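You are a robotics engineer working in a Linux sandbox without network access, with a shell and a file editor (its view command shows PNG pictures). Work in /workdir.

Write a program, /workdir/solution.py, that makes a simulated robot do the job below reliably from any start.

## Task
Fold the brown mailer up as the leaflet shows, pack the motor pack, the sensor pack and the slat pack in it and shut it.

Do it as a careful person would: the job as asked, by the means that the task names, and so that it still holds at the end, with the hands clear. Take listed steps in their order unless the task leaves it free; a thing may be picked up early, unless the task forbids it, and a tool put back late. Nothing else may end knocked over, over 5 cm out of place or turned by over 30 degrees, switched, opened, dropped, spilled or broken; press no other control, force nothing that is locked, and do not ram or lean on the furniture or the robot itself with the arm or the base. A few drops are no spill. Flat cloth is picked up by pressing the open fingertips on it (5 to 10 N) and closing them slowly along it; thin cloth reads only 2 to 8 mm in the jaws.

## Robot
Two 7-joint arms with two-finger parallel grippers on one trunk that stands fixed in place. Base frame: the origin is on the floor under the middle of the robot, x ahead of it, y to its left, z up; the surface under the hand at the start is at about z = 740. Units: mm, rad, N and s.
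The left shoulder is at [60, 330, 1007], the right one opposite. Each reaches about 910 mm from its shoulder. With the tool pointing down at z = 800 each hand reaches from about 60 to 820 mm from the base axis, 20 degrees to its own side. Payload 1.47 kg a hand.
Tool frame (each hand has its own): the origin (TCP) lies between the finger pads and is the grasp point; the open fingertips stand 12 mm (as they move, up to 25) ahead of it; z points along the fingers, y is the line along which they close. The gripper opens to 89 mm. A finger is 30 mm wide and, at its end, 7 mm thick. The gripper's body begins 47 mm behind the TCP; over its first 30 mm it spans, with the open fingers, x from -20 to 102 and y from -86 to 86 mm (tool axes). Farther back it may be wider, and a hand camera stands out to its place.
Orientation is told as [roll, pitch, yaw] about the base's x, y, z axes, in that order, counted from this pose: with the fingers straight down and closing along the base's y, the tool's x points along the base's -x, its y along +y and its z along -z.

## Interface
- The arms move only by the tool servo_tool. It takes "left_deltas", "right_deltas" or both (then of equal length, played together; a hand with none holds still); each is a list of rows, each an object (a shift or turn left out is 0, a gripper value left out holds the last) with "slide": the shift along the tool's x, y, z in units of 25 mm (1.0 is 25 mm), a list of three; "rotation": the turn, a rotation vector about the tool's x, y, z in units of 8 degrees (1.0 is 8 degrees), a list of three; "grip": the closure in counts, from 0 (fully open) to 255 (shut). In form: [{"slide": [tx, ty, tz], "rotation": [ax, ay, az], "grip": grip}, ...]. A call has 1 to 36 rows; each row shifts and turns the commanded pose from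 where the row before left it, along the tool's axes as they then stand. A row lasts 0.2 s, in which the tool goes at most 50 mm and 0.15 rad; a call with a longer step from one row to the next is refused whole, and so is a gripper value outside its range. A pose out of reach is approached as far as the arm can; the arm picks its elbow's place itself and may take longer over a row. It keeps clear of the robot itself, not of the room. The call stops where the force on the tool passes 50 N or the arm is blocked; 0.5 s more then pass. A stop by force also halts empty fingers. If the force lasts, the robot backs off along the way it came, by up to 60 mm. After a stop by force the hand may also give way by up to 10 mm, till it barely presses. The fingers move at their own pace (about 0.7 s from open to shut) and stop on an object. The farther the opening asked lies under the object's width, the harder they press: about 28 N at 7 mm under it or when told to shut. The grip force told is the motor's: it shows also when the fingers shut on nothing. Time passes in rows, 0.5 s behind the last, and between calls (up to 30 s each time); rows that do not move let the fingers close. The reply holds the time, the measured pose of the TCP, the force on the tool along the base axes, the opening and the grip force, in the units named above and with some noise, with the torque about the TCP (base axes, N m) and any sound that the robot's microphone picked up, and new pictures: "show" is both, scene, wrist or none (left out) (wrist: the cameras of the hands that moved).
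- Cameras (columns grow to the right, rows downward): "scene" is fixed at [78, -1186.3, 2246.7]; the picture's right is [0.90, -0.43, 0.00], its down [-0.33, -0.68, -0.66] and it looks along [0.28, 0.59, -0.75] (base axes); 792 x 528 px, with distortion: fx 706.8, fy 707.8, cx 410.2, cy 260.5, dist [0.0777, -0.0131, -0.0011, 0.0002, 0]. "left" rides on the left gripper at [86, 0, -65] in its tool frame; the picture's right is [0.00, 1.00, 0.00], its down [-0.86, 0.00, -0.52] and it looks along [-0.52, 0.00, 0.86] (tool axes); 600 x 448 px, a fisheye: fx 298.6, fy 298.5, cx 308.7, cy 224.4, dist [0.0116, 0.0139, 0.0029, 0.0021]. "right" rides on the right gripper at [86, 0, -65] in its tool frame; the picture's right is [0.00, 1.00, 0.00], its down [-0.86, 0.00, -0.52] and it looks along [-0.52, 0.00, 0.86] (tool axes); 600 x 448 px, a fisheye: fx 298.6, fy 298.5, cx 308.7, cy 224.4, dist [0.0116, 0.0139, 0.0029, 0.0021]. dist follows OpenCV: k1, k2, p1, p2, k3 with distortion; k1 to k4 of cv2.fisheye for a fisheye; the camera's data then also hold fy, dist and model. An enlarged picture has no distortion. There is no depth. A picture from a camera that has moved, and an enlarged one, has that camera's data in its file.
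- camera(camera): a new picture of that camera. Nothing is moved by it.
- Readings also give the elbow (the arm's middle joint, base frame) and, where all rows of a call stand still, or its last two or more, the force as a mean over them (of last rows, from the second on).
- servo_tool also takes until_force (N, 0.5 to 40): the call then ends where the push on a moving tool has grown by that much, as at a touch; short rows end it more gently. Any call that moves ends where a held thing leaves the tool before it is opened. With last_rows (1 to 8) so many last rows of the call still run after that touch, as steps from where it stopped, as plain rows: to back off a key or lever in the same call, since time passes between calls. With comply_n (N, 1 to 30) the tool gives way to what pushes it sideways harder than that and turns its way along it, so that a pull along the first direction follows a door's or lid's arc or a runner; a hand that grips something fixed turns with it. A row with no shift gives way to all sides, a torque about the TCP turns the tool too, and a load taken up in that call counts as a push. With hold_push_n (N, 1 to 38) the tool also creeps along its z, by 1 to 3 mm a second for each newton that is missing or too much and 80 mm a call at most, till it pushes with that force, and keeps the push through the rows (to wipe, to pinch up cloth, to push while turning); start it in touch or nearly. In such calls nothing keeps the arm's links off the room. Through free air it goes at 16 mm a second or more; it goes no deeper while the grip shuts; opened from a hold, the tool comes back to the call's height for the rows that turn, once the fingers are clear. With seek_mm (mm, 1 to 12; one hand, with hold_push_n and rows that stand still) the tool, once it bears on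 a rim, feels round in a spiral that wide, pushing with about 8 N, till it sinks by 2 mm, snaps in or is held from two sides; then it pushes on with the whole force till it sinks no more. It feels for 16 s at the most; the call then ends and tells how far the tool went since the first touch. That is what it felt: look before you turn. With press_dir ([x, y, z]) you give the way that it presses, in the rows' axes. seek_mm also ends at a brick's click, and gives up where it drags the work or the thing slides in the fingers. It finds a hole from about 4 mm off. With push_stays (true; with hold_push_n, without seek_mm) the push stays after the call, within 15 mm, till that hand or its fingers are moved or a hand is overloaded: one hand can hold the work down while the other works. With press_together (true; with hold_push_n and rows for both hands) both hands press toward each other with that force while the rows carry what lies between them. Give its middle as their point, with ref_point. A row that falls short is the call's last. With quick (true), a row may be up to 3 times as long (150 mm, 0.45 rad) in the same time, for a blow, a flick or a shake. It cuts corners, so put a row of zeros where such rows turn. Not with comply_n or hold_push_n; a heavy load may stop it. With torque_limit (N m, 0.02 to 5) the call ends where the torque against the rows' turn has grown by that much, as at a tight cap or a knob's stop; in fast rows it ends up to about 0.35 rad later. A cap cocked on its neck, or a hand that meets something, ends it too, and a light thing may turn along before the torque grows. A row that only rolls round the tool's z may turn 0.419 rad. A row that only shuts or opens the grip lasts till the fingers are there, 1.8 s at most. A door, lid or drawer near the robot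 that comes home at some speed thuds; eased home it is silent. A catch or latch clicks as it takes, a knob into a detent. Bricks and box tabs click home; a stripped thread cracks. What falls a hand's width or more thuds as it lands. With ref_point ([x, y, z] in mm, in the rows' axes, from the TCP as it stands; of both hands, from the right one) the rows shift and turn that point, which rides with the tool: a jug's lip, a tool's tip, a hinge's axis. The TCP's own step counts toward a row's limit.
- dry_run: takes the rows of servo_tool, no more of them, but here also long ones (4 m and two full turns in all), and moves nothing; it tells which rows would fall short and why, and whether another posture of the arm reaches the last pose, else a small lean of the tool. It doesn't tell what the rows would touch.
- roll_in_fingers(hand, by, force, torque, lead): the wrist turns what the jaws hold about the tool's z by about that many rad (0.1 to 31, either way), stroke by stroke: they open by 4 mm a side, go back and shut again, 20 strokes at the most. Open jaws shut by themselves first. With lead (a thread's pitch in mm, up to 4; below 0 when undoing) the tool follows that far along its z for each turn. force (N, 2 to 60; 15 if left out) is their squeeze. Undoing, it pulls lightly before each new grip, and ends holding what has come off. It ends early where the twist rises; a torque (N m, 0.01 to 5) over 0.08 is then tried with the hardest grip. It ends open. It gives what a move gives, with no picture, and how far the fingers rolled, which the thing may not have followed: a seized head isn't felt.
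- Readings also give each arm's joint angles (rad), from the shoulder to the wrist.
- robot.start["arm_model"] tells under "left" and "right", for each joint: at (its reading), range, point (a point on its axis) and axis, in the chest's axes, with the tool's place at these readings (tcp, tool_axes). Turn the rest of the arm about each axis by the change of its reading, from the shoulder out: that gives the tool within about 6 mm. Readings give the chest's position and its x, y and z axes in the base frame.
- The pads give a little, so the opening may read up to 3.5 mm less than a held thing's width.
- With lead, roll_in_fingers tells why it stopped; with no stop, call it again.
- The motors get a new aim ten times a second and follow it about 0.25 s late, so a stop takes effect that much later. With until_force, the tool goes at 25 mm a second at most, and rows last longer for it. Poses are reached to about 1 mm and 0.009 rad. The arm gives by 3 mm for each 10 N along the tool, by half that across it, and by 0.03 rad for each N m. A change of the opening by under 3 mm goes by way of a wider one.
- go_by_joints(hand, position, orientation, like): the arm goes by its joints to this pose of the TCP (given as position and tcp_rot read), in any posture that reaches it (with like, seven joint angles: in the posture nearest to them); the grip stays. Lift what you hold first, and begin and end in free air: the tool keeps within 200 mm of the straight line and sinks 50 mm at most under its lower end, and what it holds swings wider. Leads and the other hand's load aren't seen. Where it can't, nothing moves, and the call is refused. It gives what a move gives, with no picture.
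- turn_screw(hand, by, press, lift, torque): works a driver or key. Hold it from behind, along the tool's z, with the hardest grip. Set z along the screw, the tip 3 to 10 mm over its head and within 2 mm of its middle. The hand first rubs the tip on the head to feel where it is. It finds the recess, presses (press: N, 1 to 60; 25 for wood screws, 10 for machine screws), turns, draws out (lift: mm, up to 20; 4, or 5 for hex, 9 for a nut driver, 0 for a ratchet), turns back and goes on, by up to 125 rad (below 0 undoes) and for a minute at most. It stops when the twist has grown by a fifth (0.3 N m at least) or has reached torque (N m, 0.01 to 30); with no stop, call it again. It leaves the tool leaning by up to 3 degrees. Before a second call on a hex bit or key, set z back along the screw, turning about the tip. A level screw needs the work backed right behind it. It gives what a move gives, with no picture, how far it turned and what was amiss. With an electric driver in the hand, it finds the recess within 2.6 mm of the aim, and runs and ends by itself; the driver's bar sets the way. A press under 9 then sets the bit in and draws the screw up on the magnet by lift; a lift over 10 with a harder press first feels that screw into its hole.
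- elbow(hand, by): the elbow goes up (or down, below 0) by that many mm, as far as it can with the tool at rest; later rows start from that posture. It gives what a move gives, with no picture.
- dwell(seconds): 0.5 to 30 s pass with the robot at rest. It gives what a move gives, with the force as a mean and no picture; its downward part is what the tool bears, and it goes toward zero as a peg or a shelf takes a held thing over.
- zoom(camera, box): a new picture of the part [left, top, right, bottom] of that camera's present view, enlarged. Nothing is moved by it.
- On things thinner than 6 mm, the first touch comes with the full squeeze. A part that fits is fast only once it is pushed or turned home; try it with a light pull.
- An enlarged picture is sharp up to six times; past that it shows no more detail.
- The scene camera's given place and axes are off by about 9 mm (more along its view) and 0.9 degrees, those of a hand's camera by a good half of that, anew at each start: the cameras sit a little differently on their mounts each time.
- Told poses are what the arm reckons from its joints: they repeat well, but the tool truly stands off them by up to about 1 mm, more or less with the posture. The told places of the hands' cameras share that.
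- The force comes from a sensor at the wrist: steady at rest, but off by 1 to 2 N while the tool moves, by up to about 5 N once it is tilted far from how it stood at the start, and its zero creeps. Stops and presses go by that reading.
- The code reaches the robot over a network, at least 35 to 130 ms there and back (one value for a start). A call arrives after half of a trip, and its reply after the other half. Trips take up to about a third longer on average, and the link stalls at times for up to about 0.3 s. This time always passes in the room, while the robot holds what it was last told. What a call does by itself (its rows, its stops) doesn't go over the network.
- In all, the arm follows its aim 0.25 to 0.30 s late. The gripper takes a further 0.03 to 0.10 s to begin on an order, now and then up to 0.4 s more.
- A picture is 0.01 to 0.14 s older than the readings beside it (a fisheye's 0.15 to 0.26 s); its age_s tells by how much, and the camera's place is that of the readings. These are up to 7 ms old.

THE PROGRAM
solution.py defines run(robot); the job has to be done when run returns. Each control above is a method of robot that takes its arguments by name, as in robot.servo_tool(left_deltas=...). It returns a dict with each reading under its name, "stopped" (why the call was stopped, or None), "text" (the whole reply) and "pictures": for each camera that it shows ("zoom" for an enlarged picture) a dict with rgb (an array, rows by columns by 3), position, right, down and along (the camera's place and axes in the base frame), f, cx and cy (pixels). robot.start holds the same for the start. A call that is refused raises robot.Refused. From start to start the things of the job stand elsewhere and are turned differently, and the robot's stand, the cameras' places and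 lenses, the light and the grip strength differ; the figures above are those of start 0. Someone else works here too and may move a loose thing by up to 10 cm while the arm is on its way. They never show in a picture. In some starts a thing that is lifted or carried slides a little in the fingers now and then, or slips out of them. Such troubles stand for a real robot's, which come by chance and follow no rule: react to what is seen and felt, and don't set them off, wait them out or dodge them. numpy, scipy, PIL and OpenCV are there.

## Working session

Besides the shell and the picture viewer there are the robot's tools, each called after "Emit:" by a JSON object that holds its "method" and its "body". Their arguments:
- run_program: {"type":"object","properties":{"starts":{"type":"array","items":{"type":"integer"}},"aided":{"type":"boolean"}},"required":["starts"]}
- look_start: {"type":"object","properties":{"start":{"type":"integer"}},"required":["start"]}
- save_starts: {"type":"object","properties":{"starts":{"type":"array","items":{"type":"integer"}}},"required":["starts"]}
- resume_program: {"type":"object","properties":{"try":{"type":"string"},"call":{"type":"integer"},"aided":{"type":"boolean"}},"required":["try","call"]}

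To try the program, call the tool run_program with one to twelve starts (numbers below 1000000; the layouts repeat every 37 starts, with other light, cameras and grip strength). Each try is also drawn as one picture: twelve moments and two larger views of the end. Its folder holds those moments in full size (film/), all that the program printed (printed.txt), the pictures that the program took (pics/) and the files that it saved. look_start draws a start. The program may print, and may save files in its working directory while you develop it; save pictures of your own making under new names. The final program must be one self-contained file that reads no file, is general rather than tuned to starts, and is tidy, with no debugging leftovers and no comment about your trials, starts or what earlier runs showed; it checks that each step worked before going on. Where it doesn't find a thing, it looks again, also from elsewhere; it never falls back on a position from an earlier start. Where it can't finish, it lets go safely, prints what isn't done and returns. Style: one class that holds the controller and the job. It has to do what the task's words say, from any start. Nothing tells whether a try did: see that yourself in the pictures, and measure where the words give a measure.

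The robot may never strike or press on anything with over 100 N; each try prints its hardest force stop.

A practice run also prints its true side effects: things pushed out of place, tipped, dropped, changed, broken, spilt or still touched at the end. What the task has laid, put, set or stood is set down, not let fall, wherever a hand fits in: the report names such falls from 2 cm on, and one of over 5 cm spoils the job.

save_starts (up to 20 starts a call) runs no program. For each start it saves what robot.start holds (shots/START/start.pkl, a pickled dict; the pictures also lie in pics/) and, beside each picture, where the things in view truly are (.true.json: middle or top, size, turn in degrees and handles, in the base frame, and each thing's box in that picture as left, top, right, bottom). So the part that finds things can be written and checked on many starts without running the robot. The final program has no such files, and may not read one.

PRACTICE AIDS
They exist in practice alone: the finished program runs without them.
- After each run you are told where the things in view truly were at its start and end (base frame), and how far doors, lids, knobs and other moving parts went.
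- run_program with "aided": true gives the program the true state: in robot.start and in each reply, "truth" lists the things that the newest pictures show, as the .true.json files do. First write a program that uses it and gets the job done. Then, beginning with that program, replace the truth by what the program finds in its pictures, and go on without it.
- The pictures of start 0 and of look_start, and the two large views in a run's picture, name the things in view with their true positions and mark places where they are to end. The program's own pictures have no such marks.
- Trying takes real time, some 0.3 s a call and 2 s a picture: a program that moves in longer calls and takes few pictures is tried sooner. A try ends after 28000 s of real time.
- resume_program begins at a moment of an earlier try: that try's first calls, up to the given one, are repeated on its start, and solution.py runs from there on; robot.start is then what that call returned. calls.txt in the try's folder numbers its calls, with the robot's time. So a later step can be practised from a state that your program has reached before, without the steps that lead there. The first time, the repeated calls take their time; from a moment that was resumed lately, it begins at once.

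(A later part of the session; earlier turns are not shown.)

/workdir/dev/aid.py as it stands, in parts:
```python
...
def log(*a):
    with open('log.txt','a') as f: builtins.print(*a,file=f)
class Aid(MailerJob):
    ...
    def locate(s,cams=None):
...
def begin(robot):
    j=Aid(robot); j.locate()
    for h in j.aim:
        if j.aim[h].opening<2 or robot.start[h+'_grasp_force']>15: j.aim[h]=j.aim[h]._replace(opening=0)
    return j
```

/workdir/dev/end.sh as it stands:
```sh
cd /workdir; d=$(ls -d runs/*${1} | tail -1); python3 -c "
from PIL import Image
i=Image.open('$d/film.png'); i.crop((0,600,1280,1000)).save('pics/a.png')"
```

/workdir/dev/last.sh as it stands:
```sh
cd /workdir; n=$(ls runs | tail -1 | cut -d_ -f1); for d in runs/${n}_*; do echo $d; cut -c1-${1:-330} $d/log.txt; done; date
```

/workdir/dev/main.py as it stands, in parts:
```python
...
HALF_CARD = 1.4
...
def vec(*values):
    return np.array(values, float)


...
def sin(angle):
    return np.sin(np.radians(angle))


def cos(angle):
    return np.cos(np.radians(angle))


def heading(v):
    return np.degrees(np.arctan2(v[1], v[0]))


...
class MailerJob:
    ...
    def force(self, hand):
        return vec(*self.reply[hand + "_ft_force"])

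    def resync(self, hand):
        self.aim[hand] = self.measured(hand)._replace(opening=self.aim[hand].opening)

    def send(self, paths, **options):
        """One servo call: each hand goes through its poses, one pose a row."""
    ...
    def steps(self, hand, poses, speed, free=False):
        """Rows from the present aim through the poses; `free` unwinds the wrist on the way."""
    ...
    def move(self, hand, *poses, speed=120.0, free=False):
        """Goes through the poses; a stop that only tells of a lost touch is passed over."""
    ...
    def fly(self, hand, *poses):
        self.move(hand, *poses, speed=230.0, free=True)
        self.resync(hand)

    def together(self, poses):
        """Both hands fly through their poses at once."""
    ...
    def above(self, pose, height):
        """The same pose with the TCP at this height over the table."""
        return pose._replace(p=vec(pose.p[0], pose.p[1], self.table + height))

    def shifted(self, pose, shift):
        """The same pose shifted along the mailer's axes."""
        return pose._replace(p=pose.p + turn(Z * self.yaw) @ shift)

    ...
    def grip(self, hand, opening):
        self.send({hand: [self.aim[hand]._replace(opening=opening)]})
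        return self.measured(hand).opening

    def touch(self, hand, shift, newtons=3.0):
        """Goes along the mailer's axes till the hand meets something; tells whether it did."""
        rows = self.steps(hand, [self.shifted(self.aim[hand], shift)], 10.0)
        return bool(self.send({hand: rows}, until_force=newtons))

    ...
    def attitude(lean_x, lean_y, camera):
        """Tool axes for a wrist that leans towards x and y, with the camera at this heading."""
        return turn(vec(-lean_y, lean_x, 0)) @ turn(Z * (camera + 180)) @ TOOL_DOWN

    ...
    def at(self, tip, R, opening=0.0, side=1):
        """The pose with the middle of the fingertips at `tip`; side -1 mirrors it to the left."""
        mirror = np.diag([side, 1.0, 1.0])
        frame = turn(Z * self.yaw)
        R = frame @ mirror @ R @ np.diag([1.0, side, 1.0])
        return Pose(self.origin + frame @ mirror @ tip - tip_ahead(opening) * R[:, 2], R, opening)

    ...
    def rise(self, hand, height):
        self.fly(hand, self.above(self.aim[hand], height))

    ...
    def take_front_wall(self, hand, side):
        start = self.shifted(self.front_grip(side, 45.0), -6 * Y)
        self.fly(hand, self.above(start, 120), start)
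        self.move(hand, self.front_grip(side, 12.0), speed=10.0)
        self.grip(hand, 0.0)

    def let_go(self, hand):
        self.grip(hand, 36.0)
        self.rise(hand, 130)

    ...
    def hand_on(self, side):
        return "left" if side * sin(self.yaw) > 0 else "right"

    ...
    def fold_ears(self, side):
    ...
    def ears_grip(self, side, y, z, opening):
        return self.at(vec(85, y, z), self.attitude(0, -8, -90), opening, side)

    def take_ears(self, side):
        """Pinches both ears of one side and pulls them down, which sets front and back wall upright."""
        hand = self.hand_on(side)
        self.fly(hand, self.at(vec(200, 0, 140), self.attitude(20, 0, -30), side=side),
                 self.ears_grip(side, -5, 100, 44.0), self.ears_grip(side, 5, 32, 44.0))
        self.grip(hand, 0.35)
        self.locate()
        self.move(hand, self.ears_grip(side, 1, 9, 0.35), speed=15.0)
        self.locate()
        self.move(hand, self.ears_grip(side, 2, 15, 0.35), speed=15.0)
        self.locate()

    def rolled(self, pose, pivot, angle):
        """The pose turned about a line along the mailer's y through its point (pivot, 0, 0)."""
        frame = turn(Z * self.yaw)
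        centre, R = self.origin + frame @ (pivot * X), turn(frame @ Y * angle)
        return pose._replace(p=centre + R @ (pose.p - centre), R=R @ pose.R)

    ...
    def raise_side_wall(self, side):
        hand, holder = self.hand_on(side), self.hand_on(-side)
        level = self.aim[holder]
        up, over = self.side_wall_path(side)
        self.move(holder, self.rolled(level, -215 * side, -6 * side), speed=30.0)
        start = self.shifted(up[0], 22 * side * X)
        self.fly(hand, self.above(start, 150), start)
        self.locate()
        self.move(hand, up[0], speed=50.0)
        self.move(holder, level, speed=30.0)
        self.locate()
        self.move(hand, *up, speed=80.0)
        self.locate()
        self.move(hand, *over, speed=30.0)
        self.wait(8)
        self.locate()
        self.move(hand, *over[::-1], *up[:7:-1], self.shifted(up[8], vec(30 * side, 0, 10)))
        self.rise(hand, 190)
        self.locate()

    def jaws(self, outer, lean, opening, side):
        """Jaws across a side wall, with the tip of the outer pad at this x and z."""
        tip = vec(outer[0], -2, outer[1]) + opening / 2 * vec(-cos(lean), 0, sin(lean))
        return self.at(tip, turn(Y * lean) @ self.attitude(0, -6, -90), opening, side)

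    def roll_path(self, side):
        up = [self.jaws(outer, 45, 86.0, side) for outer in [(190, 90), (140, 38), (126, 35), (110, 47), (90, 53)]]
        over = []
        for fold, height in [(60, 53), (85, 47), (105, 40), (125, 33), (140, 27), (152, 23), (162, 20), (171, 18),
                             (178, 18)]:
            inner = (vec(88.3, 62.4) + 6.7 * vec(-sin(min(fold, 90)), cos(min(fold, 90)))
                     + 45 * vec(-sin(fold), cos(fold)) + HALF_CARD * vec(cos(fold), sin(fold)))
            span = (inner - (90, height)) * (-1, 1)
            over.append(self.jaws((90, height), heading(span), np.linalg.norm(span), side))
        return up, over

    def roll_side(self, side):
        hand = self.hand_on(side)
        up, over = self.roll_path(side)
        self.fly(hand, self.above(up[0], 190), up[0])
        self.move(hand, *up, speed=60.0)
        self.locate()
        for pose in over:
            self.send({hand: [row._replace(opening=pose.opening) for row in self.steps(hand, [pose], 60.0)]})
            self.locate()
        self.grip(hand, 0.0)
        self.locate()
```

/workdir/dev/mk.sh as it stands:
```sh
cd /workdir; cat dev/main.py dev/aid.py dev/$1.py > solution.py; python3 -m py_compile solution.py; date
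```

Emit:
{"method": "resume_program", "body": {"try": "026_start28", "call": 73, "aided": true}}

```text
start 28: the program ran to its end; ended at 248 s after 17 calls; force stops 0; side effects: mailer front is still touched; mailer right front ear is still touched; mailer right back ear is still touched; picture: runs/032_start28/film.png
truly, at the start (base frame, mm): brown mailer middle [608.0, -97.0, 741.0], turned 76.0 degrees; motor pack middle [452.0, 167.0, 753.0], turned -77.0 degrees; brown mailer inside top [604.0, -96.0, 743.0], turned 76.0 degrees; sensor pack middle [462.0, 261.0, 750.0], turned -6.0 degrees; slat pack middle [434.0, 355.0, 750.0], turned -115.0 degrees; brown mailer lid middle [445.0, -57.0, 741.0], turned to -0.0 degrees (shut 90.0, open 0.0); brown mailer back wall middle [526.0, -77.0, 741.0], turned to -0.0 degrees (shut 90.0, open 0.0); brown mailer left lid wing middle [421.0, -153.0, 741.0], turned to 0.0 degrees (shut 90.0, open 0.0); brown mailer tuck flap middle [368.0, -38.0, 741.0], turned to -0.0 degrees (shut 90.0, open 0.0); brown mailer left back ear middle [501.0, -183.0, 741.0], turned to 0.0 degrees (shut 90.0, open 0.0); brown mailer right lid wing middle [469.0, 40.0, 741.0], turned to 0.0 degrees (shut 90.0, open 0.0); brown mailer right back ear middle [553.0, 28.0, 741.0], turned to 0.0 degrees (shut 90.0, open 0.0); brown mailer left outer wall middle [579.0, -213.0, 741.0], turned to -0.0 degrees (shut 90.0, open 0.0); brown mailer left wall top middle [571.0, -245.0, 741.0], turned to 0.0 degrees (shut 90.0, open 0.0); brown mailer right outer wall middle [636.0, 19.0, 741.0], turned to -0.0 degrees (shut 90.0, open 0.0); brown mailer left inner wall middle [563.0, -278.0, 741.0], turned to 0.0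 degrees (shut 90.0, open 0.0)
truly, at the end (base frame, mm): brown mailer middle [481.0, -61.0, 741.0], turned 90.0 degrees; motor pack middle [454.0, 180.0, 753.0], turned -85.0 degrees; brown mailer inside top [477.0, -61.0, 743.0], turned 90.0 degrees; sensor pack middle [462.0, 261.0, 750.0], turned -6.0 degrees; slat pack middle [434.0, 355.0, 750.0], turned -115.0 degrees; brown mailer right front ear middle [511.0, 24.0, 770.0], turned to 91.1 degrees (shut 90.0, open 0.0); brown mailer right back ear middle [451.0, 24.0, 771.0], turned to 91.1 degrees (shut 90.0, open 0.0); brown mailer left front ear middle [535.0, -169.0, 771.0], turned to -1.0 degrees (shut 90.0, open 0.0); brown mailer right outer wall middle [481.0, 58.0, 742.0], turned to 0.1 degrees (shut 90.0, open 0.0); brown mailer front wall middle [534.0, -61.0, 772.0], turned to 91.2 degrees (shut 90.0, open 0.0); brown mailer right wall top middle [481.0, 92.0, 742.0], turned to 0.3 degrees (shut 90.0, open 0.0); brown mailer right lid wing middle [428.0, 39.0, 855.0], turned to 1.5 degrees (shut 90.0, open 0.0); brown mailer left outer wall middle [481.0, -180.0, 742.0], turned to 0.2 degrees (shut 90.0, open 0.0); brown mailer back wall middle [427.0, -61.0, 772.0], turned to 89.6 degrees (shut 90.0, open 0.0); brown mailer right inner wall middle [481.0, 125.0, 742.0], turned to 0.2 degrees (shut 90.0, open 0.0); brown mailer lid middle [428.0, -61.0, 855.0], turned to 1.3 degrees (shut 90.0, open 0.0)
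truly, parts that move: brown mailer lid turns from 90 (shut) to 0 (open) degrees: -0 at the start, -0 to 2.7 on the way, 1.3 at the end; brown mailer back wall turns from 90 (shut) to 0 (open) degrees: -0 at the start, -0 to 92.5 on the way, 89.6 at the end; brown mailer left lid wing turns from 90 (shut) to 0 (open) degrees: 0 at the start, 0 to 0.3 on the way, 0.2 at the end; brown mailer tuck flap turns from 90 (shut) to 0 (open) degrees: -0 at the start, -0 to 1.2 on the way, 1.1 at the end; brown mailer left back ear turns from 90 (shut) to 0 (open) degrees: 0 at the start, -1 to 0 on the way, -1 at the end; brown mailer right lid wing turns from 90 (shut) to 0 (open) degrees: 0 at the start, 0 to 3.3 on the way, 1.5 at the end; brown mailer right back ear turns from 90 (shut) to 0 (open) degrees: 0 at the start, -1 to 148.9 on the way, 91.1 at the end; brown mailer left outer wall turns from 90 (shut) to 0 (open) degrees: -0 at the start, -0 to 0.3 on the way, 0.2 at the end
```

```bash
cd /workdir && sh dev/last.sh 230; tail -5 runs/032*/calls.txt
```

```text
runs/032_start28
begin 223.1 [470.0, -102.0, 742.0] 90.0 0 fw=90 rbe=86 rfe=92
  slide r 226.8 e [0 0 0] F [-1  0  4] q [0.5 0.6 1.6] elb1258 
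run 226.8 [480.0, -60.0, 742.0] 90.0 0 bw=73
nudge_back_wall 236.5 [480.0, -60.0, 742.0] 90.0 0 bw=82
take_ears 243.0 [480.0, -60.0, 742.0] 90.0 0 rbe=91
  take_ears l 245.3 e [-4  0 17] F [ 5 10 30] q [-0.3  0.9  0.8] elb1227 
take_ears 245.3 [481.0, -61.0, 741.0] 90.0 0 bw=88 rbe=94
  take_ears l 246.5 e [-1 -1  9] F [ 3  5 15] q [-0.3  0.9  0.8] elb1226 
take_ears 246.5 [481.0, -61.0, 741.0] 90.0 0 bw=90 rbe=91
[-4.7  3.  15. ] [483.6  22.8 787.7] 25.0
  grip l 247.4 e [-1 -1  9] F [ 3  4 16] q [-0.3  0.9  0.8] elb1226 
run 247.4 [481.0, -61.0, 742.0] 90.0 0 
25.1
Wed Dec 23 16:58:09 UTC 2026
86 245.3 s camera
87 246.5 s servo_tool
88 246.6 s camera
89 247.4 s servo_tool
90 247.5 s camera
```

```bash
cd /workdir
python3 - <<'E'
s=open('dev/main.py').read()
s=s.replace("self.grip(hand, 0.35)","self.grip(hand, 0.0)").replace("side, 1, 9, 0.35","side, 0, 9, 0.0").replace("side, 2, 15, 0.35","side, 1, 22, 0.0")
open('dev/main.py','w').write(s)
E
cat > dev/t1.py <<'E'
def run(robot):
    j=begin(robot); j.cams=("right",)
    j.move("left", j.shifted(j.aim["left"], 7*Z)); j.resync("left"); log(j.force("left"))
    j.let_go("right"); j.fold_ears(-1)
    j.raise_side_wall(-1); j.roll_side(-1)
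    j.grip("right",40.); j.locate()
E
sh dev/mk.sh t1
```

```text
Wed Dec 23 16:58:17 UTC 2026
```

Emit:
{"method": "resume_program", "body": {"try": "032_start28", "call": 90, "aided": true}}

```text
start 28: the program ran to its end; ended at 338 s after 54 calls; force stops 0; side effects: mailer right front ear is still touched; mailer right back ear is still touched; mailer left inner is still touched; picture: runs/033_start28/film.png
truly, at the start (base frame, mm): brown mailer middle [608.0, -97.0, 741.0], turned 76.0 degrees; motor pack middle [452.0, 167.0, 753.0], turned -77.0 degrees; brown mailer inside top [604.0, -96.0, 743.0], turned 76.0 degrees; sensor pack middle [462.0, 261.0, 750.0], turned -6.0 degrees; slat pack middle [434.0, 355.0, 750.0], turned -115.0 degrees; brown mailer lid middle [445.0, -57.0, 741.0], turned to -0.0 degrees (shut 90.0, open 0.0); brown mailer back wall middle [526.0, -77.0, 741.0], turned to -0.0 degrees (shut 90.0, open 0.0); brown mailer left lid wing middle [421.0, -153.0, 741.0], turned to 0.0 degrees (shut 90.0, open 0.0); brown mailer tuck flap middle [368.0, -38.0, 741.0], turned to -0.0 degrees (shut 90.0, open 0.0); brown mailer left back ear middle [501.0, -183.0, 741.0], turned to 0.0 degrees (shut 90.0, open 0.0); brown mailer right lid wing middle [469.0, 40.0, 741.0], turned to 0.0 degrees (shut 90.0, open 0.0); brown mailer right back ear middle [553.0, 28.0, 741.0], turned to 0.0 degrees (shut 90.0, open 0.0); brown mailer left outer wall middle [579.0, -213.0, 741.0], turned to -0.0 degrees (shut 90.0, open 0.0); brown mailer left wall top middle [571.0, -245.0, 741.0], turned to 0.0 degrees (shut 90.0, open 0.0); brown mailer right outer wall middle [636.0, 19.0, 741.0], turned to -0.0 degrees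 (shut 90.0, open 0.0); brown mailer left inner wall middle [563.0, -278.0, 741.0], turned to 0.0 degrees (shut 90.0, open 0.0)
truly, at the end (base frame, mm): brown mailer middle [481.0, -61.0, 742.0], turned 91.0 degrees; motor pack middle [454.0, 181.0, 753.0], turned -86.0 degrees; brown mailer inside top [477.0, -61.0, 743.0], turned 91.0 degrees; sensor pack middle [462.0, 261.0, 750.0], turned -6.0 degrees; slat pack middle [434.0, 355.0, 750.0], turned -115.0 degrees; brown mailer left inner wall middle [482.0, -130.0, 777.0], turned to 67.6 degrees (shut 90.0, open 0.0); brown mailer left wall top middle [482.0, -148.0, 803.0], turned to 84.2 degrees (shut 90.0, open 0.0); brown mailer left outer wall middle [482.0, -151.0, 772.0], turned to 88.2 degrees (shut 90.0, open 0.0); brown mailer left front ear middle [512.0, -146.0, 770.0], turned to 89.4 degrees (shut 90.0, open 0.0); brown mailer right front ear middle [509.0, 24.0, 770.0], turned to 89.8 degrees (shut 90.0, open 0.0); brown mailer right back ear middle [449.0, 23.0, 771.0], turned to 89.7 degrees (shut 90.0, open 0.0); brown mailer left back ear middle [452.0, -147.0, 771.0], turned to 89.8 degrees (shut 90.0, open 0.0); brown mailer right outer wall middle [479.0, 58.0, 742.0], turned to 0.7 degrees (shut 90.0, open 0.0); brown mailer right wall top middle [479.0, 91.0, 742.0], turned to 0.3 degrees (shut 90.0, open 0.0); brown mailer right lid wing middle [427.0, 37.0, 855.0], turned to 1.3 degrees (shut 90.0, open 0.0); brown mailer left lid wing middle [429.0, -162.0, 855.0], turned to 0.2 degrees (shut 90.0, open 0.0)
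truly, parts that move: brown mailer lid turns from 90 (shut) to 0 (open) degrees: -0 at the start, -0 to 2.7 on the way, 1.2 at the end; brown mailer back wall turns from 90 (shut) to 0 (open) degrees: -0 at the start, -0 to 92.5 on the way, 89.8 at the end; brown mailer left lid wing turns from 90 (shut) to 0 (open) degrees: 0 at the start, 0 to 0.2 on the way, 0.2 at the end; brown mailer tuck flap turns from 90 (shut) to 0 (open) degrees: -0 at the start, -0 to 1.1 on the way, 1.1 at the end; brown mailer left back ear turns from 90 (shut) to 0 (open) degrees: 0 at the start, -1 to 157.2 on the way, 89.8 at the end; brown mailer right lid wing turns from 90 (shut) to 0 (open) degrees: 0 at the start, 0 to 3.3 on the way, 1.3 at the end; brown mailer right back ear turns from 90 (shut) to 0 (open) degrees: 0 at the start, 0 to 94.5 on the way, 89.7 at the end; brown mailer left outer wall turns from 90 (shut) to 0 (open) degrees: -0 at the start, -0 to 90.4 on the way, 88.2 at the end
```

```bash
cd /workdir && sh dev/last.sh 230; tail -1 runs/033*/calls.txt
```

```text
runs/033_start28
begin 247.5 [481.0, -61.0, 742.0] 90.0 0 bw=90 fw=91 rbe=91 rfe=91
  run l 248.3 e [ 1  0 -7] F [ 1 -1  2] q [-0.3  0.9  0.8] elb1227 
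[0.7 0.7 2.4]
fold_ears 264.4 [480.0, -60.0, 741.0] 90.0 0 lbe=157
fold_ears 280.8 [482.0, -60.0, 742.0] 91.0 0 lbe=92 lfe=158
fold_ears 284.4 [481.0, -61.0, 742.0] 90.0 0 lfe=92
raise_side_wall 291.6 [480.0, -59.0, 762.0] 90.0 6 
raise_side_wall 294.1 [481.0, -61.0, 742.0] 91.0 0 liw=4 low=8 lwt=4
raise_side_wall 297.8 [481.0, -60.0, 742.0] 91.0 0 low=86
  raise_side_wall r 302.0 e [ 0 -2  2] F [-1  0  3] q [ 0.9  0.9 -2. ] elb1273 
raise_side_wall 310.6 [481.0, -61.0, 742.0] 91.0 0 liw=9 low=90 lwt=99
raise_side_wall 316.3 [481.0, -61.0, 742.0] 90.0 0 liw=2
roll_side 323.6 [481.0, -60.0, 742.0] 91.0 0 low=88 lwt=57
roll_side 324.7 [481.0, -60.0, 742.0] 91.0 0 lwt=61
roll_side 325.9 [481.0, -60.0, 742.0] 91.0 0 liw=6 lwt=82
roll_side 327.0 [481.0, -61.0, 742.0] 91.0 0 low=90 lwt=97
roll_side 328.4 [481.0, -61.0, 742.0] 91.0 0 liw=24 lwt=99
roll_side 329.4 [481.0, -61.0, 742.0] 91.0 0 liw=39
roll_side 330.8 [481.0, -61.0, 741.0] 90.0 0 liw=51
roll_side 332.2 [481.0, -61.0, 742.0] 91.0 0 liw=59
  roll_side r 333.7 e [ 2 -1  4] F [3 1 7] q [0.2 0.7 0.2] elb1266 
roll_side 333.7 [481.0, -61.0, 741.0] 91.0 0 lbe=89 lfe=89 liw=67 lwt=95
  roll_side r 334.6 e [ 4 -2  5] F [5 3 8] q [0.1 0.8 0.3] elb1265 
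roll_side 334.6 [481.0, -62.0, 741.0] 91.0 0 liw=73 lwt=89 rbe=89 rfe=89
  grip r 335.4 e [ 4 -2  5] F [4 4 9] q [0.1 0.8 0.3] elb1265 
roll_side 335.4 [481.0, -62.0, 741.0] 91.0 0 
  grip r 337.6 e [ 3 -2  6] F [1 1 1] q [0.2 0.7 0.3] elb1266 
run 337.6 [481.0, -61.0, 742.0] 91.0 0 liw=68 low=88 lwt=84
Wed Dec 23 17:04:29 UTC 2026
144 337.6 s camera
```

```bash
cd /workdir && tail -12 runs/033_start28/calls.txt | cut -c1-30 | tr '\n' ';'; ls runs/033_start28/pics/*right.png | tail -5 > /tmp/l; python3 - <<'E'
from PIL import Image
fs=open('/tmp/l').read().split()
o=Image.new('RGB',(1440,480))
for k,f in enumerate([fs[0],fs[2],fs[3]]): o.paste(Image.open(f).crop((190,150,430,390)).resize((480,480),Image.LANCZOS),(480*k,0))
o.save('/workdir/pics/a.png')
E
```

```text
133 330.8 s servo_tool;134 330.9 s camera;135 332.2 s servo_tool;136 332.3 s camera;137 333.7 s servo_tool;138 333.7 s camera;139 334.6 s servo_tool;140 334.6 s camera;141 335.4 s servo_tool;142 335.5 s camera;143 337.6 s servo_tool;144 337.6 s camera;
```

View /workdir/pics/a.png

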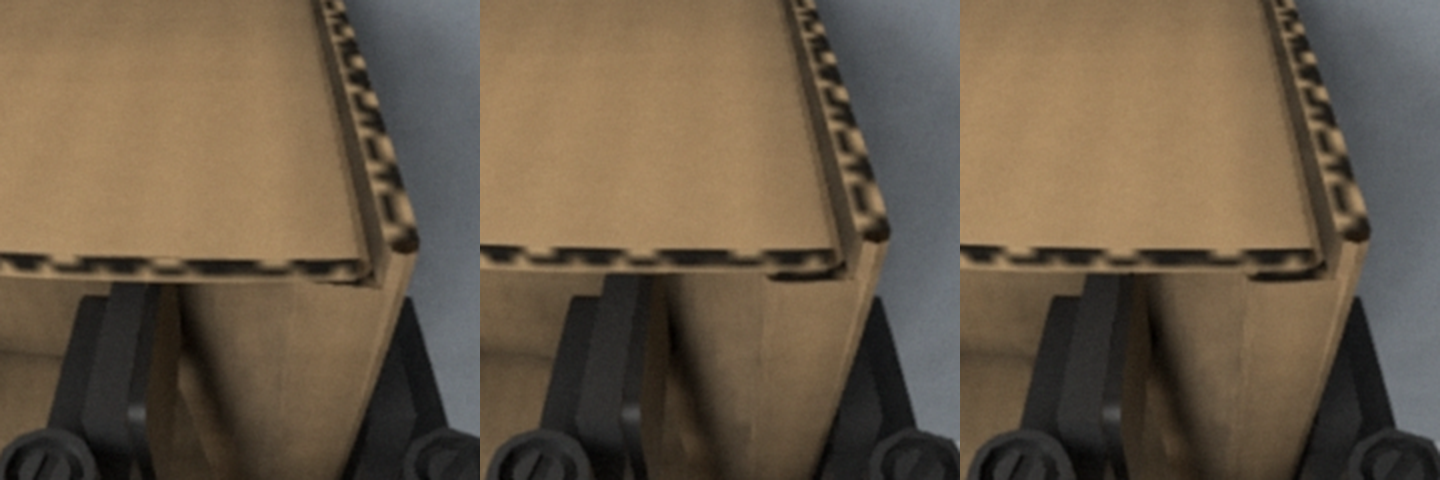

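```bash
cd /workdir && cat > dev/t1.py <<'E'
def run(robot):
    j=begin(robot); j.cams=("right",); j.loud=99
    for k in range(4):
        log(j.force("right"), j.reply['right_opening'],j.reply['right_grasp_force'],j.reply['right_position'][2])
        j.move("right", j.shifted(j.aim["right"], vec(1,-.5,2.5)), speed=10.); j.locate()
        if j.reply['right_opening']<11: break
    log(j.force("right"), j.reply['right_opening'],j.reply['right_grasp_force'],j.reply['right_position'][2], list(j.reply))
    j.grip("right",40.); j.locate()
E
sh dev/mk.sh t1
```

```text
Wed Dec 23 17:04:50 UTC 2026
```

Emit:
{"method": "resume_program", "body": {"try": "033_start28", "call": 142, "aided": true}}

```text
start 28: the program ran to its end; ended at 340 s after 7 calls; force stops 0; side effects: mailer right front ear is still touched; mailer right back ear is still touched; picture: runs/034_start28/film.png
truly, at the start (base frame, mm): brown mailer middle [608.0, -97.0, 741.0], turned 76.0 degrees; motor pack middle [452.0, 167.0, 753.0], turned -77.0 degrees; brown mailer inside top [604.0, -96.0, 743.0], turned 76.0 degrees; sensor pack middle [462.0, 261.0, 750.0], turned -6.0 degrees; slat pack middle [434.0, 355.0, 750.0], turned -115.0 degrees; brown mailer lid middle [445.0, -57.0, 741.0], turned to -0.0 degrees (shut 90.0, open 0.0); brown mailer back wall middle [526.0, -77.0, 741.0], turned to -0.0 degrees (shut 90.0, open 0.0); brown mailer left lid wing middle [421.0, -153.0, 741.0], turned to 0.0 degrees (shut 90.0, open 0.0); brown mailer tuck flap middle [368.0, -38.0, 741.0], turned to -0.0 degrees (shut 90.0, open 0.0); brown mailer left back ear middle [501.0, -183.0, 741.0], turned to 0.0 degrees (shut 90.0, open 0.0); brown mailer right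 lid wing middle [469.0, 40.0, 741.0], turned to 0.0 degrees (shut 90.0, open 0.0); brown mailer right back ear middle [553.0, 28.0, 741.0], turned to 0.0 degrees (shut 90.0, open 0.0); brown mailer left outer wall middle [579.0, -213.0, 741.0], turned to -0.0 degrees (shut 90.0, open 0.0); brown mailer left wall top middle [571.0, -245.0, 741.0], turned to 0.0 degrees (shut 90.0, open 0.0); brown mailer right outer wall middle [636.0, 19.0, 741.0], turned to -0.0 degrees (shut 90.0, open 0.0); brown mailer left inner wall middle [563.0, -278.0, 741.0], turned to 0.0 degrees (shut 90.0, open 0.0)
truly, at the end (base frame, mm): brown mailer middle [481.0, -61.0, 742.0], turned 91.0 degrees; motor pack middle [454.0, 181.0, 753.0], turned -86.0 degrees; brown mailer inside top [477.0, -61.0, 743.0], turned 91.0 degrees; sensor pack middle [462.0, 261.0, 750.0], turned -6.0 degrees; slat pack middle [434.0, 355.0, 750.0], turned -115.0 degrees; brown mailer left wall top middle [481.0, -146.0, 803.0], turned to 80.3 degrees (shut 90.0, open 0.0); brown mailer left inner wall middle [481.0, -142.0, 774.0], turned to 98.9 degrees (shut 90.0, open 0.0); brown mailer left outer wall middle [481.0, -149.0, 772.0], turned to 89.6 degrees (shut 90.0, open 0.0); brown mailer left front ear middle [511.0, -146.0, 770.0], turned to 89.5 degrees (shut 90.0, open 0.0); brown mailer right front ear middle [509.0, 24.0, 770.0], turned to 90.1 degrees (shut 90.0, open 0.0); brown mailer right back ear middle [449.0, 24.0, 771.0], turned to 90.1 degrees (shut 90.0, open 0.0); brown mailer left back ear middle [451.0, -146.0, 771.0], turned to 89.5 degrees (shut 90.0, open 0.0); brown mailer right outer wall middle [479.0, 58.0, 742.0], turned to 0.7 degrees (shut 90.0, open 0.0); brown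 mailer right wall top middle [479.0, 92.0, 742.0], turned to 0.3 degrees (shut 90.0, open 0.0); brown mailer right lid wing middle [427.0, 38.0, 855.0], turned to 1.3 degrees (shut 90.0, open 0.0); brown mailer left lid wing middle [428.0, -161.0, 855.0], turned to 0.2 degrees (shut 90.0, open 0.0)
truly, parts that move: brown mailer lid turns from 90 (shut) to 0 (open) degrees: -0 at the start, -0 to 1.3 on the way, 1.2 at the end; brown mailer back wall turns from 90 (shut) to 0 (open) degrees: -0 at the start, -0 to 89.8 on the way, 89.8 at the end; brown mailer left lid wing turns from 90 (shut) to 0 (open) degrees: 0 at the start, 0 to 0.2 on the way, 0.2 at the end; brown mailer tuck flap turns from 90 (shut) to 0 (open) degrees: -0 at the start, -0 to -0 on the way, -0 at the end; brown mailer left back ear turns from 90 (shut) to 0 (open) degrees: 0 at the start, -0.9 to 157.2 on the way, 89.5 at the end; brown mailer right lid wing turns from 90 (shut) to 0 (open) degrees: 0 at the start, 0 to 1.5 on the way, 1.3 at the end; brown mailer right back ear turns from 90 (shut) to 0 (open) degrees: 0 at the start, 0 to 91.1 on the way, 90.1 at the end; brown mailer left outer wall turns from 90 (shut) to 0 (open) degrees: -0 at the start, -0 to 90.4 on the way, 89.6 at the end
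```

```bash
cd /workdir && sh dev/last.sh 630; tail -1 runs/034*/calls.txt
```

```text
runs/034_start28
begin 335.5 [481.0, -62.0, 741.0] 91.0 0 lbe=90 lfe=90 liw=74 low=90 lwt=89 rbe=89 rfe=89
[-3.6  4.4  8.6] 22.4 26.7 787.8
run 336.6 [481.0, -62.0, 742.0] 91.0 0 liw=79 lwt=85
[-1.9  3.4  3.7] 21.1 23.3 788.3
run 338.3 [481.0, -60.0, 742.0] 91.0 0 liw=110 lwt=70
[-1.8 -2.7  5.1] 9.5 12.3 789.0 ['stopped', 'text', 'clock', 'left_position', 'left_tcp_rot', 'left_ft_force', 'left_moment', 'left_opening', 'left_grasp_force', 'left_joint angles', 'left_elbow', 'right_position', 'right_tcp_rot', 'right_ft_force', 'right_moment', 'right_opening', 'right_grasp_force', 'right_joint angles', 'right_elbow', "right joints allow a turn about the tool's z of", 'chest position', 'chest axes', 'truth', 'pictures']
  grip r 340.1 e [-6  1 -4] F [0 0 0] q [0.1 0.8 0.3] elb1266 ['heard: click, click']
run 340.1 [481.0, -61.0, 742.0] 91.0 0 liw=99 lwt=80
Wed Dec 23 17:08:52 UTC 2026
149 340.1 s camera
```

```bash
cd /workdir
python3 - <<'E'
s=open('dev/main.py').read()
a=s.index('        over = []\n        for fold, height')
s=s[:a]+'''        over = []
        for fold, height in [(60, 53), (85, 47), (105, 40), (125, 33), (140, 28), (152, 24)]:
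            inner = (vec(88.3, 62.4) + 6.7 * vec(-sin(min(fold, 90)), cos(min(fold, 90)))
                     + 45 * vec(-sin(fold), cos(fold)) + HALF_CARD * vec(cos(fold), sin(fold)))
            span = (inner - (90, height)) * (-1, 1)
            over.append(self.jaws((90, height), heading(span), np.linalg.norm(span), side))
        return up, over + [self.jaws((90, 24.5), 0, 20.0, side), self.jaws((85, 25.5), 0, 0.0, side)]

    def roll_side(self, side):
        hand = self.hand_on(side)
        up, over = self.roll_path(side)
        self.fly(hand, self.above(up[0], 190), up[0])
        self.move(hand, *up, speed=60.0)
        self.locate()
        for pose in over:
            self.send({hand: [row._replace(opening=pose.opening) for row in self.steps(hand, [pose], 60.0)]})
        self.locate()
        for _ in range(3):
            if self.grip(hand, 0.0) < 12:
                break
            self.move(hand, self.shifted(self.aim[hand], 2.5 * Z))
        self.locate()
        self.grip(hand, 36.0)
        self.locate()

    def take_side_wall(self, side):
        hand = self.hand_on(side)
        self.move(hand, self.ears_grip(side, -2, 25, 36.0))
        self.grip(hand, 0.0)

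    def seat_side_wall(self, side):
        hand = self.hand_on(side)
        top = self.at(vec(85, -8, 64), self.attitude(0, -8, -90), side=side)
        self.fly(hand, self.shifted(top, 30 * Z)._replace(opening=36.0))
        self.fly(hand, self.shifted(top, 30 * Z), self.shifted(top, 8 * Z))
        self.touch(hand, -16 * Z, 12.0)
        self.locate()
        self.rise(hand, 150)
        self.locate()
'''
s=s.replace('''        self.grip(hand, 36.0)
        self.rise(hand, 130)''','''        self.grip(hand, 36.0)
        self.fly(hand, self.shifted(self.above(self.aim[hand], 130), -12 * Y))''')
s=s.replace('''        self.move(holder, self.rolled(level, -215 * side, -6 * side), speed=30.0)
        start = self.shifted(up[0], 22 * side * X)
        self.fly(hand, self.above(start, 150), start)
''','''        start = self.shifted(up[0], 22 * side * X)
        self.fly(hand, self.at(vec(200, -20, 125), self.attitude(10, 0, -90), side=side), self.above(start, 150))
        self.move(holder, self.rolled(level, -215 * side, -5 * side), speed=30.0)
        self.fly(hand, start)
''')
open('dev/main.py','w').write(s)
E
cat > dev/t1.py <<'E'
def run(robot):
    j=begin(robot); j.cams=("left",)
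    j.take_side_wall(-1); j.let_go("left"); j.locate()
    j.raise_side_wall(1); j.roll_side(1); j.seat_side_wall(1)
    j.grip("right",36.); j.seat_side_wall(-1)
    j.together({j.hand_on(s):[j.at(vec(200,-60,200),j.attitude(10,0,-90),side=s)] for s in (1,-1)}); j.locate(("scene",))
E
sh dev/mk.sh t1
```

```text
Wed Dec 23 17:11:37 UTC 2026
```

Emit:
{"method": "resume_program", "body": {"try": "034_start28", "call": 149, "aided": true}}

```text
start 28: the program crashed; ended at 351 s after 9 calls; force stops 1, the hardest at 53 N; side effects: mailer left side is still touched; mailer left inner is still touched; spare motor is still touched; picture: runs/035_start28/film.png
truly, at the start (base frame, mm): brown mailer middle [608.0, -97.0, 741.0], turned 76.0 degrees; motor pack middle [452.0, 167.0, 753.0], turned -77.0 degrees; brown mailer inside top [604.0, -96.0, 743.0], turned 76.0 degrees; sensor pack middle [462.0, 261.0, 750.0], turned -6.0 degrees; slat pack middle [434.0, 355.0, 750.0], turned -115.0 degrees; brown mailer lid middle [445.0, -57.0, 741.0], turned to -0.0 degrees (shut 90.0, open 0.0); brown mailer back wall middle [526.0, -77.0, 741.0], turned to -0.0 degrees (shut 90.0, open 0.0); brown mailer left lid wing middle [421.0, -153.0, 741.0], turned to 0.0 degrees (shut 90.0, open 0.0); brown mailer tuck flap middle [368.0, -38.0, 741.0], turned to -0.0 degrees (shut 90.0, open 0.0); brown mailer left back ear middle [501.0, -183.0, 741.0], turned to 0.0 degrees (shut 90.0, open 0.0); brown mailer right lid wing middle [469.0, 40.0, 741.0], turned to 0.0 degrees (shut 90.0, open 0.0); brown mailer right back ear middle [553.0, 28.0, 741.0], turned to 0.0 degrees (shut 90.0, open 0.0); brown mailer left outer wall middle [579.0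, -213.0, 741.0], turned to -0.0 degrees (shut 90.0, open 0.0); brown mailer left wall top middle [571.0, -245.0, 741.0], turned to 0.0 degrees (shut 90.0, open 0.0); brown mailer right outer wall middle [636.0, 19.0, 741.0], turned to -0.0 degrees (shut 90.0, open 0.0); brown mailer left inner wall middle [563.0, -278.0, 741.0], turned to 0.0 degrees (shut 90.0, open 0.0)
truly, at the end (base frame, mm): brown mailer middle [481.0, -61.0, 759.0], turned 90.0 degrees; motor pack middle [452.0, 181.0, 753.0], turned -86.0 degrees; brown mailer inside top [477.0, -61.0, 760.0], turned 90.0 degrees; sensor pack middle [462.0, 261.0, 750.0], turned -6.0 degrees; slat pack middle [434.0, 355.0, 750.0], turned -115.0 degrees; brown mailer left inner wall middle [481.0, -145.0, 785.0], turned to 99.6 degrees (shut 90.0, open 0.0); brown mailer left wall top middle [481.0, -150.0, 814.0], turned to 80.8 degrees (shut 90.0, open 0.0); brown mailer left outer wall middle [481.0, -151.0, 783.0], turned to 89.7 degrees (shut 90.0, open 0.0); brown mailer left front ear middle [511.0, -148.0, 781.0], turned to 89.5 degrees (shut 90.0, open 0.0); brown mailer right inner wall middle [479.0, 125.0, 772.0], turned to 0.2 degrees (shut 90.0, open 0.0); brown mailer left lid wing middle [427.0, -168.0, 865.0], turned to 0.2 degrees (shut 90.0, open 0.0); brown mailer front wall middle [534.0, -63.0, 789.0], turned to 91.2 degrees (shut 90.0, open 0.0); brown mailer right wall top middle [480.0, 92.0, 769.0], turned to 0.3 degrees (shut 90.0, open 0.0); brown mailer back wall middle [426.0, -63.0, 789.0], turned to 89.7 degrees (shut 90.0, open 0.0); brown mailer lid middle [427.0, -69.0, 872.0], turned to 1.1 degrees (shut 90.0, open 0.0); brown mailer right outer wall middle [480.0, 58.0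, 767.0], turned to 0.4 degrees (shut 90.0, open 0.0)
truly, parts that move: brown mailer lid turns from 90 (shut) to 0 (open) degrees: -0 at the start, -0 to 1.1 on the way, 1.1 at the end; brown mailer back wall turns from 90 (shut) to 0 (open) degrees: -0 at the start, -0 to 89.7 on the way, 89.7 at the end; brown mailer left lid wing turns from 90 (shut) to 0 (open) degrees: 0 at the start, 0 to 0.2 on the way, 0.2 at the end; brown mailer tuck flap turns from 90 (shut) to 0 (open) degrees: -0 at the start, -0 to -0 on the way, -0 at the end; brown mailer left back ear turns from 90 (shut) to 0 (open) degrees: 0 at the start, 0 to 0 on the way, 0 at the end; brown mailer right lid wing turns from 90 (shut) to 0 (open) degrees: 0 at the start, 0 to 1.3 on the way, 1.3 at the end; brown mailer right back ear turns from 90 (shut) to 0 (open) degrees: 0 at the start, 0 to 90.1 on the way, 86.2 at the end; brown mailer left outer wall turns from 90 (shut) to 0 (open) degrees: -0 at the start, -0 to 90.4 on the way, 89.7 at the end
Traceback (most recent call last):
  File "solution.py", line 571, in run
    j.raise_side_wall(1); j.roll_side(1); j.seat_side_wall(1)
    ~~~~~~~~~~~~~~~~~^^^
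  File "solution.py", line 458, in raise_side_wall
    self.fly(hand, start)
    ~~~~~~~~^^^^^^^^^^^^^
  File "solution.py", line 156, in fly
    self.move(hand, *poses, speed=230.0, free=True)
    ~~~~~~~~~^^^^^^^^^^^^^^^^^^^^^^^^^^^^^^^^^^^^^^
  File "solution.py", line 153, in move
    raise RuntimeError(f"the {hand} hand was stopped: {trouble}")
RuntimeError: the left hand was stopped: stopped in row 3 (left hand): the force on the tool passed its limit at 53 N (the readings are from after the stop); the commanded pose is now the measured one
```

```bash
cd /workdir && sh dev/last.sh 230; tail -1 runs/035*/calls.txt; sh dev/end.sh
```

```text
runs/035_start28
begin 340.1 [481.0, -61.0, 741.0] 91.0 0 fw=91 lfe=90 liw=99 low=90 lwt=80 rbe=90 rfe=90
run 345.0 [480.0, -60.0, 742.0] 90.0 0 bw=90 rbe=86
  raise_side_wall l 351.4 e [ 0 -2 23] F [ 0 -1  2] q [ 0.5  0.5 -1.9] elb1278 ['stopped in row 3 (left hand): the force on the tool passed its limit at 53 N (the readings are from after the stop); the commanded pose is now the me
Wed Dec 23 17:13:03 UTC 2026
158 351.4 s servo_tool
```

View /workdir/pics/a.png

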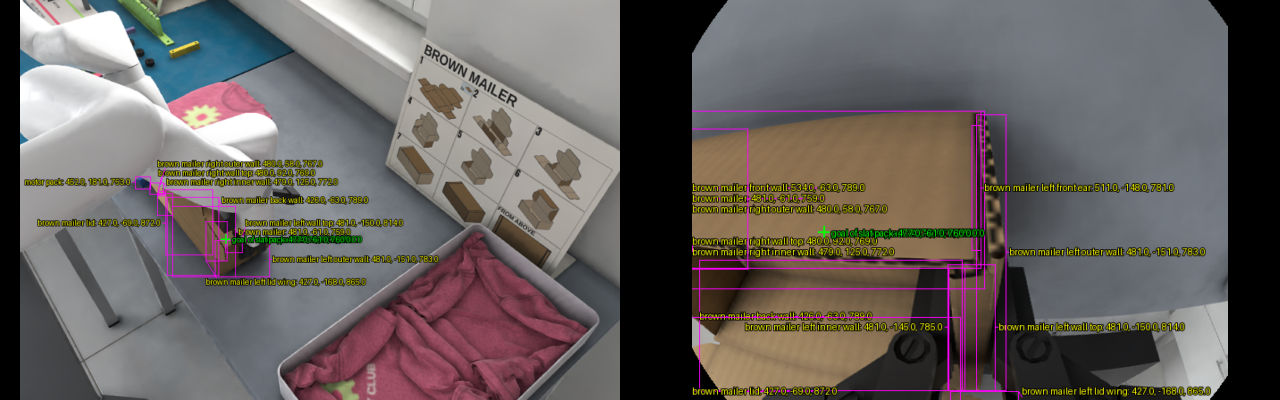

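```bash
cd /workdir && sed -i 's/j.let_go("left"); j.locate()/j.let_go("left"); j.fly("left", j.at(vec(220,-20,125),j.attitude(10,0,-90))); j.slide("right",[(480,-140,j.yaw)]); j.locate()/' dev/t1.py; sh dev/mk.sh t1
```

```text
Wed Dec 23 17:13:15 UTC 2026
```

Emit:
{"method": "resume_program", "body": {"try": "034_start28", "call": 149, "aided": true}}

```text
start 28: the program ran to its end; ended at 418 s after 59 calls; force stops 0; side effects: none; picture: runs/036_start28/film.png
truly, at the start (base frame, mm): brown mailer middle [608.0, -97.0, 741.0], turned 76.0 degrees; motor pack middle [452.0, 167.0, 753.0], turned -77.0 degrees; brown mailer inside top [604.0, -96.0, 743.0], turned 76.0 degrees; sensor pack middle [462.0, 261.0, 750.0], turned -6.0 degrees; slat pack middle [434.0, 355.0, 750.0], turned -115.0 degrees; brown mailer lid middle [445.0, -57.0, 741.0], turned to -0.0 degrees (shut 90.0, open 0.0); brown mailer back wall middle [526.0, -77.0, 741.0], turned to -0.0 degrees (shut 90.0, open 0.0); brown mailer left lid wing middle [421.0, -153.0, 741.0], turned to 0.0 degrees (shut 90.0, open 0.0); brown mailer tuck flap middle [368.0, -38.0, 741.0], turned to -0.0 degrees (shut 90.0, open 0.0); brown mailer left back ear middle [501.0, -183.0, 741.0], turned to 0.0 degrees (shut 90.0, open 0.0); brown mailer right lid wing middle [469.0, 40.0, 741.0], turned to 0.0 degrees (shut 90.0, open 0.0); brown mailer right back ear middle [553.0, 28.0, 741.0], turned to 0.0 degrees (shut 90.0, open 0.0); brown mailer left outer wall middle [579.0, -213.0, 741.0], turned to -0.0 degrees (shut 90.0, open 0.0); brown mailer left wall top middle [571.0, -245.0, 741.0], turned to 0.0 degrees (shut 90.0, open 0.0); brown mailer right outer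 wall middle [636.0, 19.0, 741.0], turned to -0.0 degrees (shut 90.0, open 0.0); brown mailer left inner wall middle [563.0, -278.0, 741.0], turned to 0.0 degrees (shut 90.0, open 0.0)
truly, at the end (base frame, mm): brown mailer middle [480.0, -140.0, 741.0], turned 91.0 degrees; motor pack middle [454.0, 181.0, 753.0], turned -86.0 degrees; brown mailer inside top [476.0, -140.0, 743.0], turned 91.0 degrees; sensor pack middle [462.0, 261.0, 750.0], turned -6.0 degrees; slat pack middle [434.0, 355.0, 750.0], turned -115.0 degrees; brown mailer right lid wing middle [426.0, -41.0, 855.0], turned to 1.3 degrees (shut 90.0, open 0.0); brown mailer left lid wing middle [427.0, -240.0, 855.0], turned to 0.2 degrees (shut 90.0, open 0.0); brown mailer right inner wall middle [479.0, -41.0, 808.0], turned to 45.8 degrees (shut 90.0, open 0.0); brown mailer right wall top middle [479.0, -13.0, 791.0], turned to 58.2 degrees (shut 90.0, open 0.0); brown mailer left wall top middle [481.0, -225.0, 803.0], turned to 82.8 degrees (shut 90.0, open 0.0); brown mailer right outer wall middle [479.0, -31.0, 765.0], turned to 49.2 degrees (shut 90.0, open 0.0); brown mailer right front ear middle [509.0, -54.0, 770.0], turned to 89.0 degrees (shut 90.0, open 0.0); brown mailer left outer wall middle [481.0, -228.0, 772.0], turned to 89.6 degrees (shut 90.0, open 0.0); brown mailer left inner wall middle [481.0, -221.0, 773.0], turned to 96.4 degrees (shut 90.0, open 0.0); brown mailer tuck flap middle [427.0, -140.0, 934.0], turned to 0.9 degrees (shut 90.0, open 0.0); brown mailer right back ear middle [449.0, -54.0, 771.0], turned to 86.2 degrees (shut 90.0, open 0.0)
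truly, parts that move: brown mailer lid turns from 90 (shut) to 0 (open) degrees: -0 at the start, -0 to 1.1 on the way, 1 at the end; brown mailer back wall turns from 90 (shut) to 0 (open) degrees: -0 at the start, -0 to 89.7 on the way, 89.6 at the end; brown mailer left lid wing turns from 90 (shut) to 0 (open) degrees: 0 at the start, 0 to 0.2 on the way, 0.2 at the end; brown mailer tuck flap turns from 90 (shut) to 0 (open) degrees: -0 at the start, -0 to 1 on the way, 0.9 at the end; brown mailer left back ear turns from 90 (shut) to 0 (open) degrees: 0 at the start, 0 to 89.8 on the way, 89.6 at the end; brown mailer right lid wing turns from 90 (shut) to 0 (open) degrees: 0 at the start, 0 to 1.3 on the way, 1.3 at the end; brown mailer right back ear turns from 90 (shut) to 0 (open) degrees: 0 at the start, 0 to 90.1 on the way, 86.2 at the end; brown mailer left outer wall turns from 90 (shut) to 0 (open) degrees: -0 at the start, -0 to 90.4 on the way, 89.6 at the end
```

```bash
cd /workdir && sh dev/last.sh 230; tail -1 runs/036*/calls.txt; sh dev/end.sh
```

```text
runs/036_start28
begin 340.1 [481.0, -61.0, 742.0] 91.0 0 fw=91 lfe=90 liw=99 low=90 lwt=80 rbe=90 rfe=90
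run 348.0 [479.0, -139.0, 742.0] 90.0 1 bw=90 lbe=90 lwt=82 rbe=86
raise_side_wall 354.3 [479.0, -140.0, 760.0] 90.0 4 
raise_side_wall 356.7 [480.0, -139.0, 742.0] 90.0 1 riw=4 row=9 rwt=5
raise_side_wall 360.6 [479.0, -139.0, 742.0] 91.0 1 rbe=89 row=87
raise_side_wall 373.4 [479.0, -139.0, 742.0] 91.0 1 riw=8 row=90 rwt=99
raise_side_wall 379.1 [479.0, -139.0, 743.0] 91.0 1 riw=2 rwt=58
roll_side 386.1 [479.0, -139.0, 743.0] 91.0 0 row=89
  roll_side l 394.8 e [ 1 -1  3] F [ 1 -1  4] q [-0.1  0.9  0.8] elb1209 
  roll_side l 398.1 e [-2  1  2] F [-3  1  3] q [-0.1  0.9  0.8] elb1217 
roll_side 398.1 [479.0, -137.0, 742.0] 91.0 0 riw=74 rwt=90
  grip l 399.0 e [-2  1  2] F [-4  1  3] q [-0.1  0.9  0.8] elb1217 
  roll_side l 399.8 e [-2  1  1] F [-4  0  1] q [-0.1  0.9  0.8] elb1217 
  grip l 400.6 e [-2  1  1] F [-4  0  1] q [-0.1  0.9  0.8] elb1217 
  roll_side l 401.4 e [-1  1  0] F [-4  0  0] q [-0.1  0.9  0.8] elb1218 
  grip l 402.2 e [-1  1  0] F [-4  0  0] q [-0.1  0.9  0.8] elb1218 
  roll_side l 403.0 e [-1  1 -1] F [-4  0 -1] q [-0.1  0.9  0.8] elb1219 
roll_side 403.0 [478.0, -136.0, 745.0] 91.0 1 riw=85 rwt=82
roll_side 404.1 [479.0, -139.0, 742.0] 91.0 1 riw=73
seat_side_wall 408.5 [480.0, -140.0, 742.0] 90.0 0 rbe=87 riw=52 row=49 rwt=67
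seat_side_wall 409.6 [479.0, -139.0, 742.0] 90.0 0 riw=46 rwt=58
seat_side_wall 414.9 [480.0, -140.0, 741.0] 91.0 0 liw=96
seat_side_wall 416.0 [480.0, -140.0, 741.0] 91.0 0 
run 417.6 [480.0, -140.0, 741.0] 91.0 0 
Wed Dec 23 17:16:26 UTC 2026
208 417.6 s camera
```

View /workdir/pics/a.png

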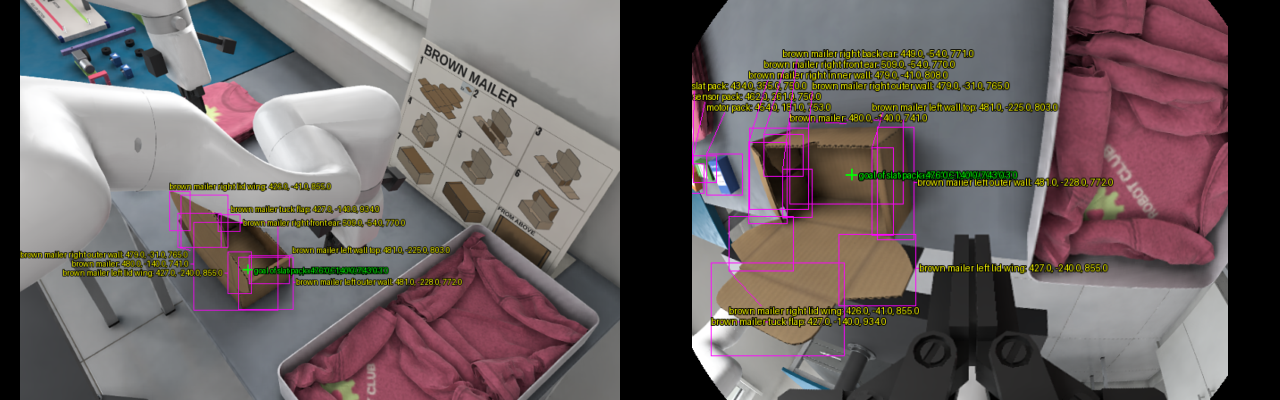

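```bash
cd /workdir && grep -E "386\.[12]" runs/036_start28/calls.txt; python3 - <<'E'
s=open('dev/main.py').read()
s=s.replace("return up, over + [self.jaws((90, 24.5), 0, 20.0, side), self.jaws((85, 25.5), 0, 0.0, side)]","return up, over + [self.jaws((91, 25), -3, 23.0, side)]")
a=s.index('        for pose in over:\n'); b=s.index('    def take_side_wall')
s=s[:a]+'''        self.pinch(side)

    def pinch(self, side):
        hand = self.hand_on(side)
        up, over = self.roll_path(side)
        for pose in over:
            self.send({hand: [row._replace(opening=pose.opening) for row in self.steps(hand, [pose], 60.0)]})
        self.locate()
        rocking = [(81, -3), (81, -3), (82, -1), (83, 1), (84, 3), (85, 5), (85, 7), (85, 9), (85, 9), (85, 4), (85, 0)]
        self.move(hand, *[self.jaws((x, 24.5), lean, 0.0, side) for x, lean in rocking])
        self.locate()
        self.grip(hand, 36.0)
        self.locate()

'''+s[b:]
s=s.replace("self.touch(hand, -16 * Z, 12.0)","self.touch(hand, -26 * Z, 25.0)")
open('dev/main.py','w').write(s)
E
cat > dev/t1.py <<'E'
def run(robot):
    j=begin(robot); j.cams=("left",)
    j.pinch(1); j.seat_side_wall(1)
    j.grip("right",36.); j.seat_side_wall(-1)
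    j.together({j.hand_on(s):[j.at(vec(200,-60,200),j.attitude(10,0,-90),side=s)] for s in (1,-1)}); j.locate(("scene",))
E
sh dev/mk.sh t1
```

```text
174 386.1 s servo_tool
175 386.1 s camera
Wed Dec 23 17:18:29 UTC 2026
```

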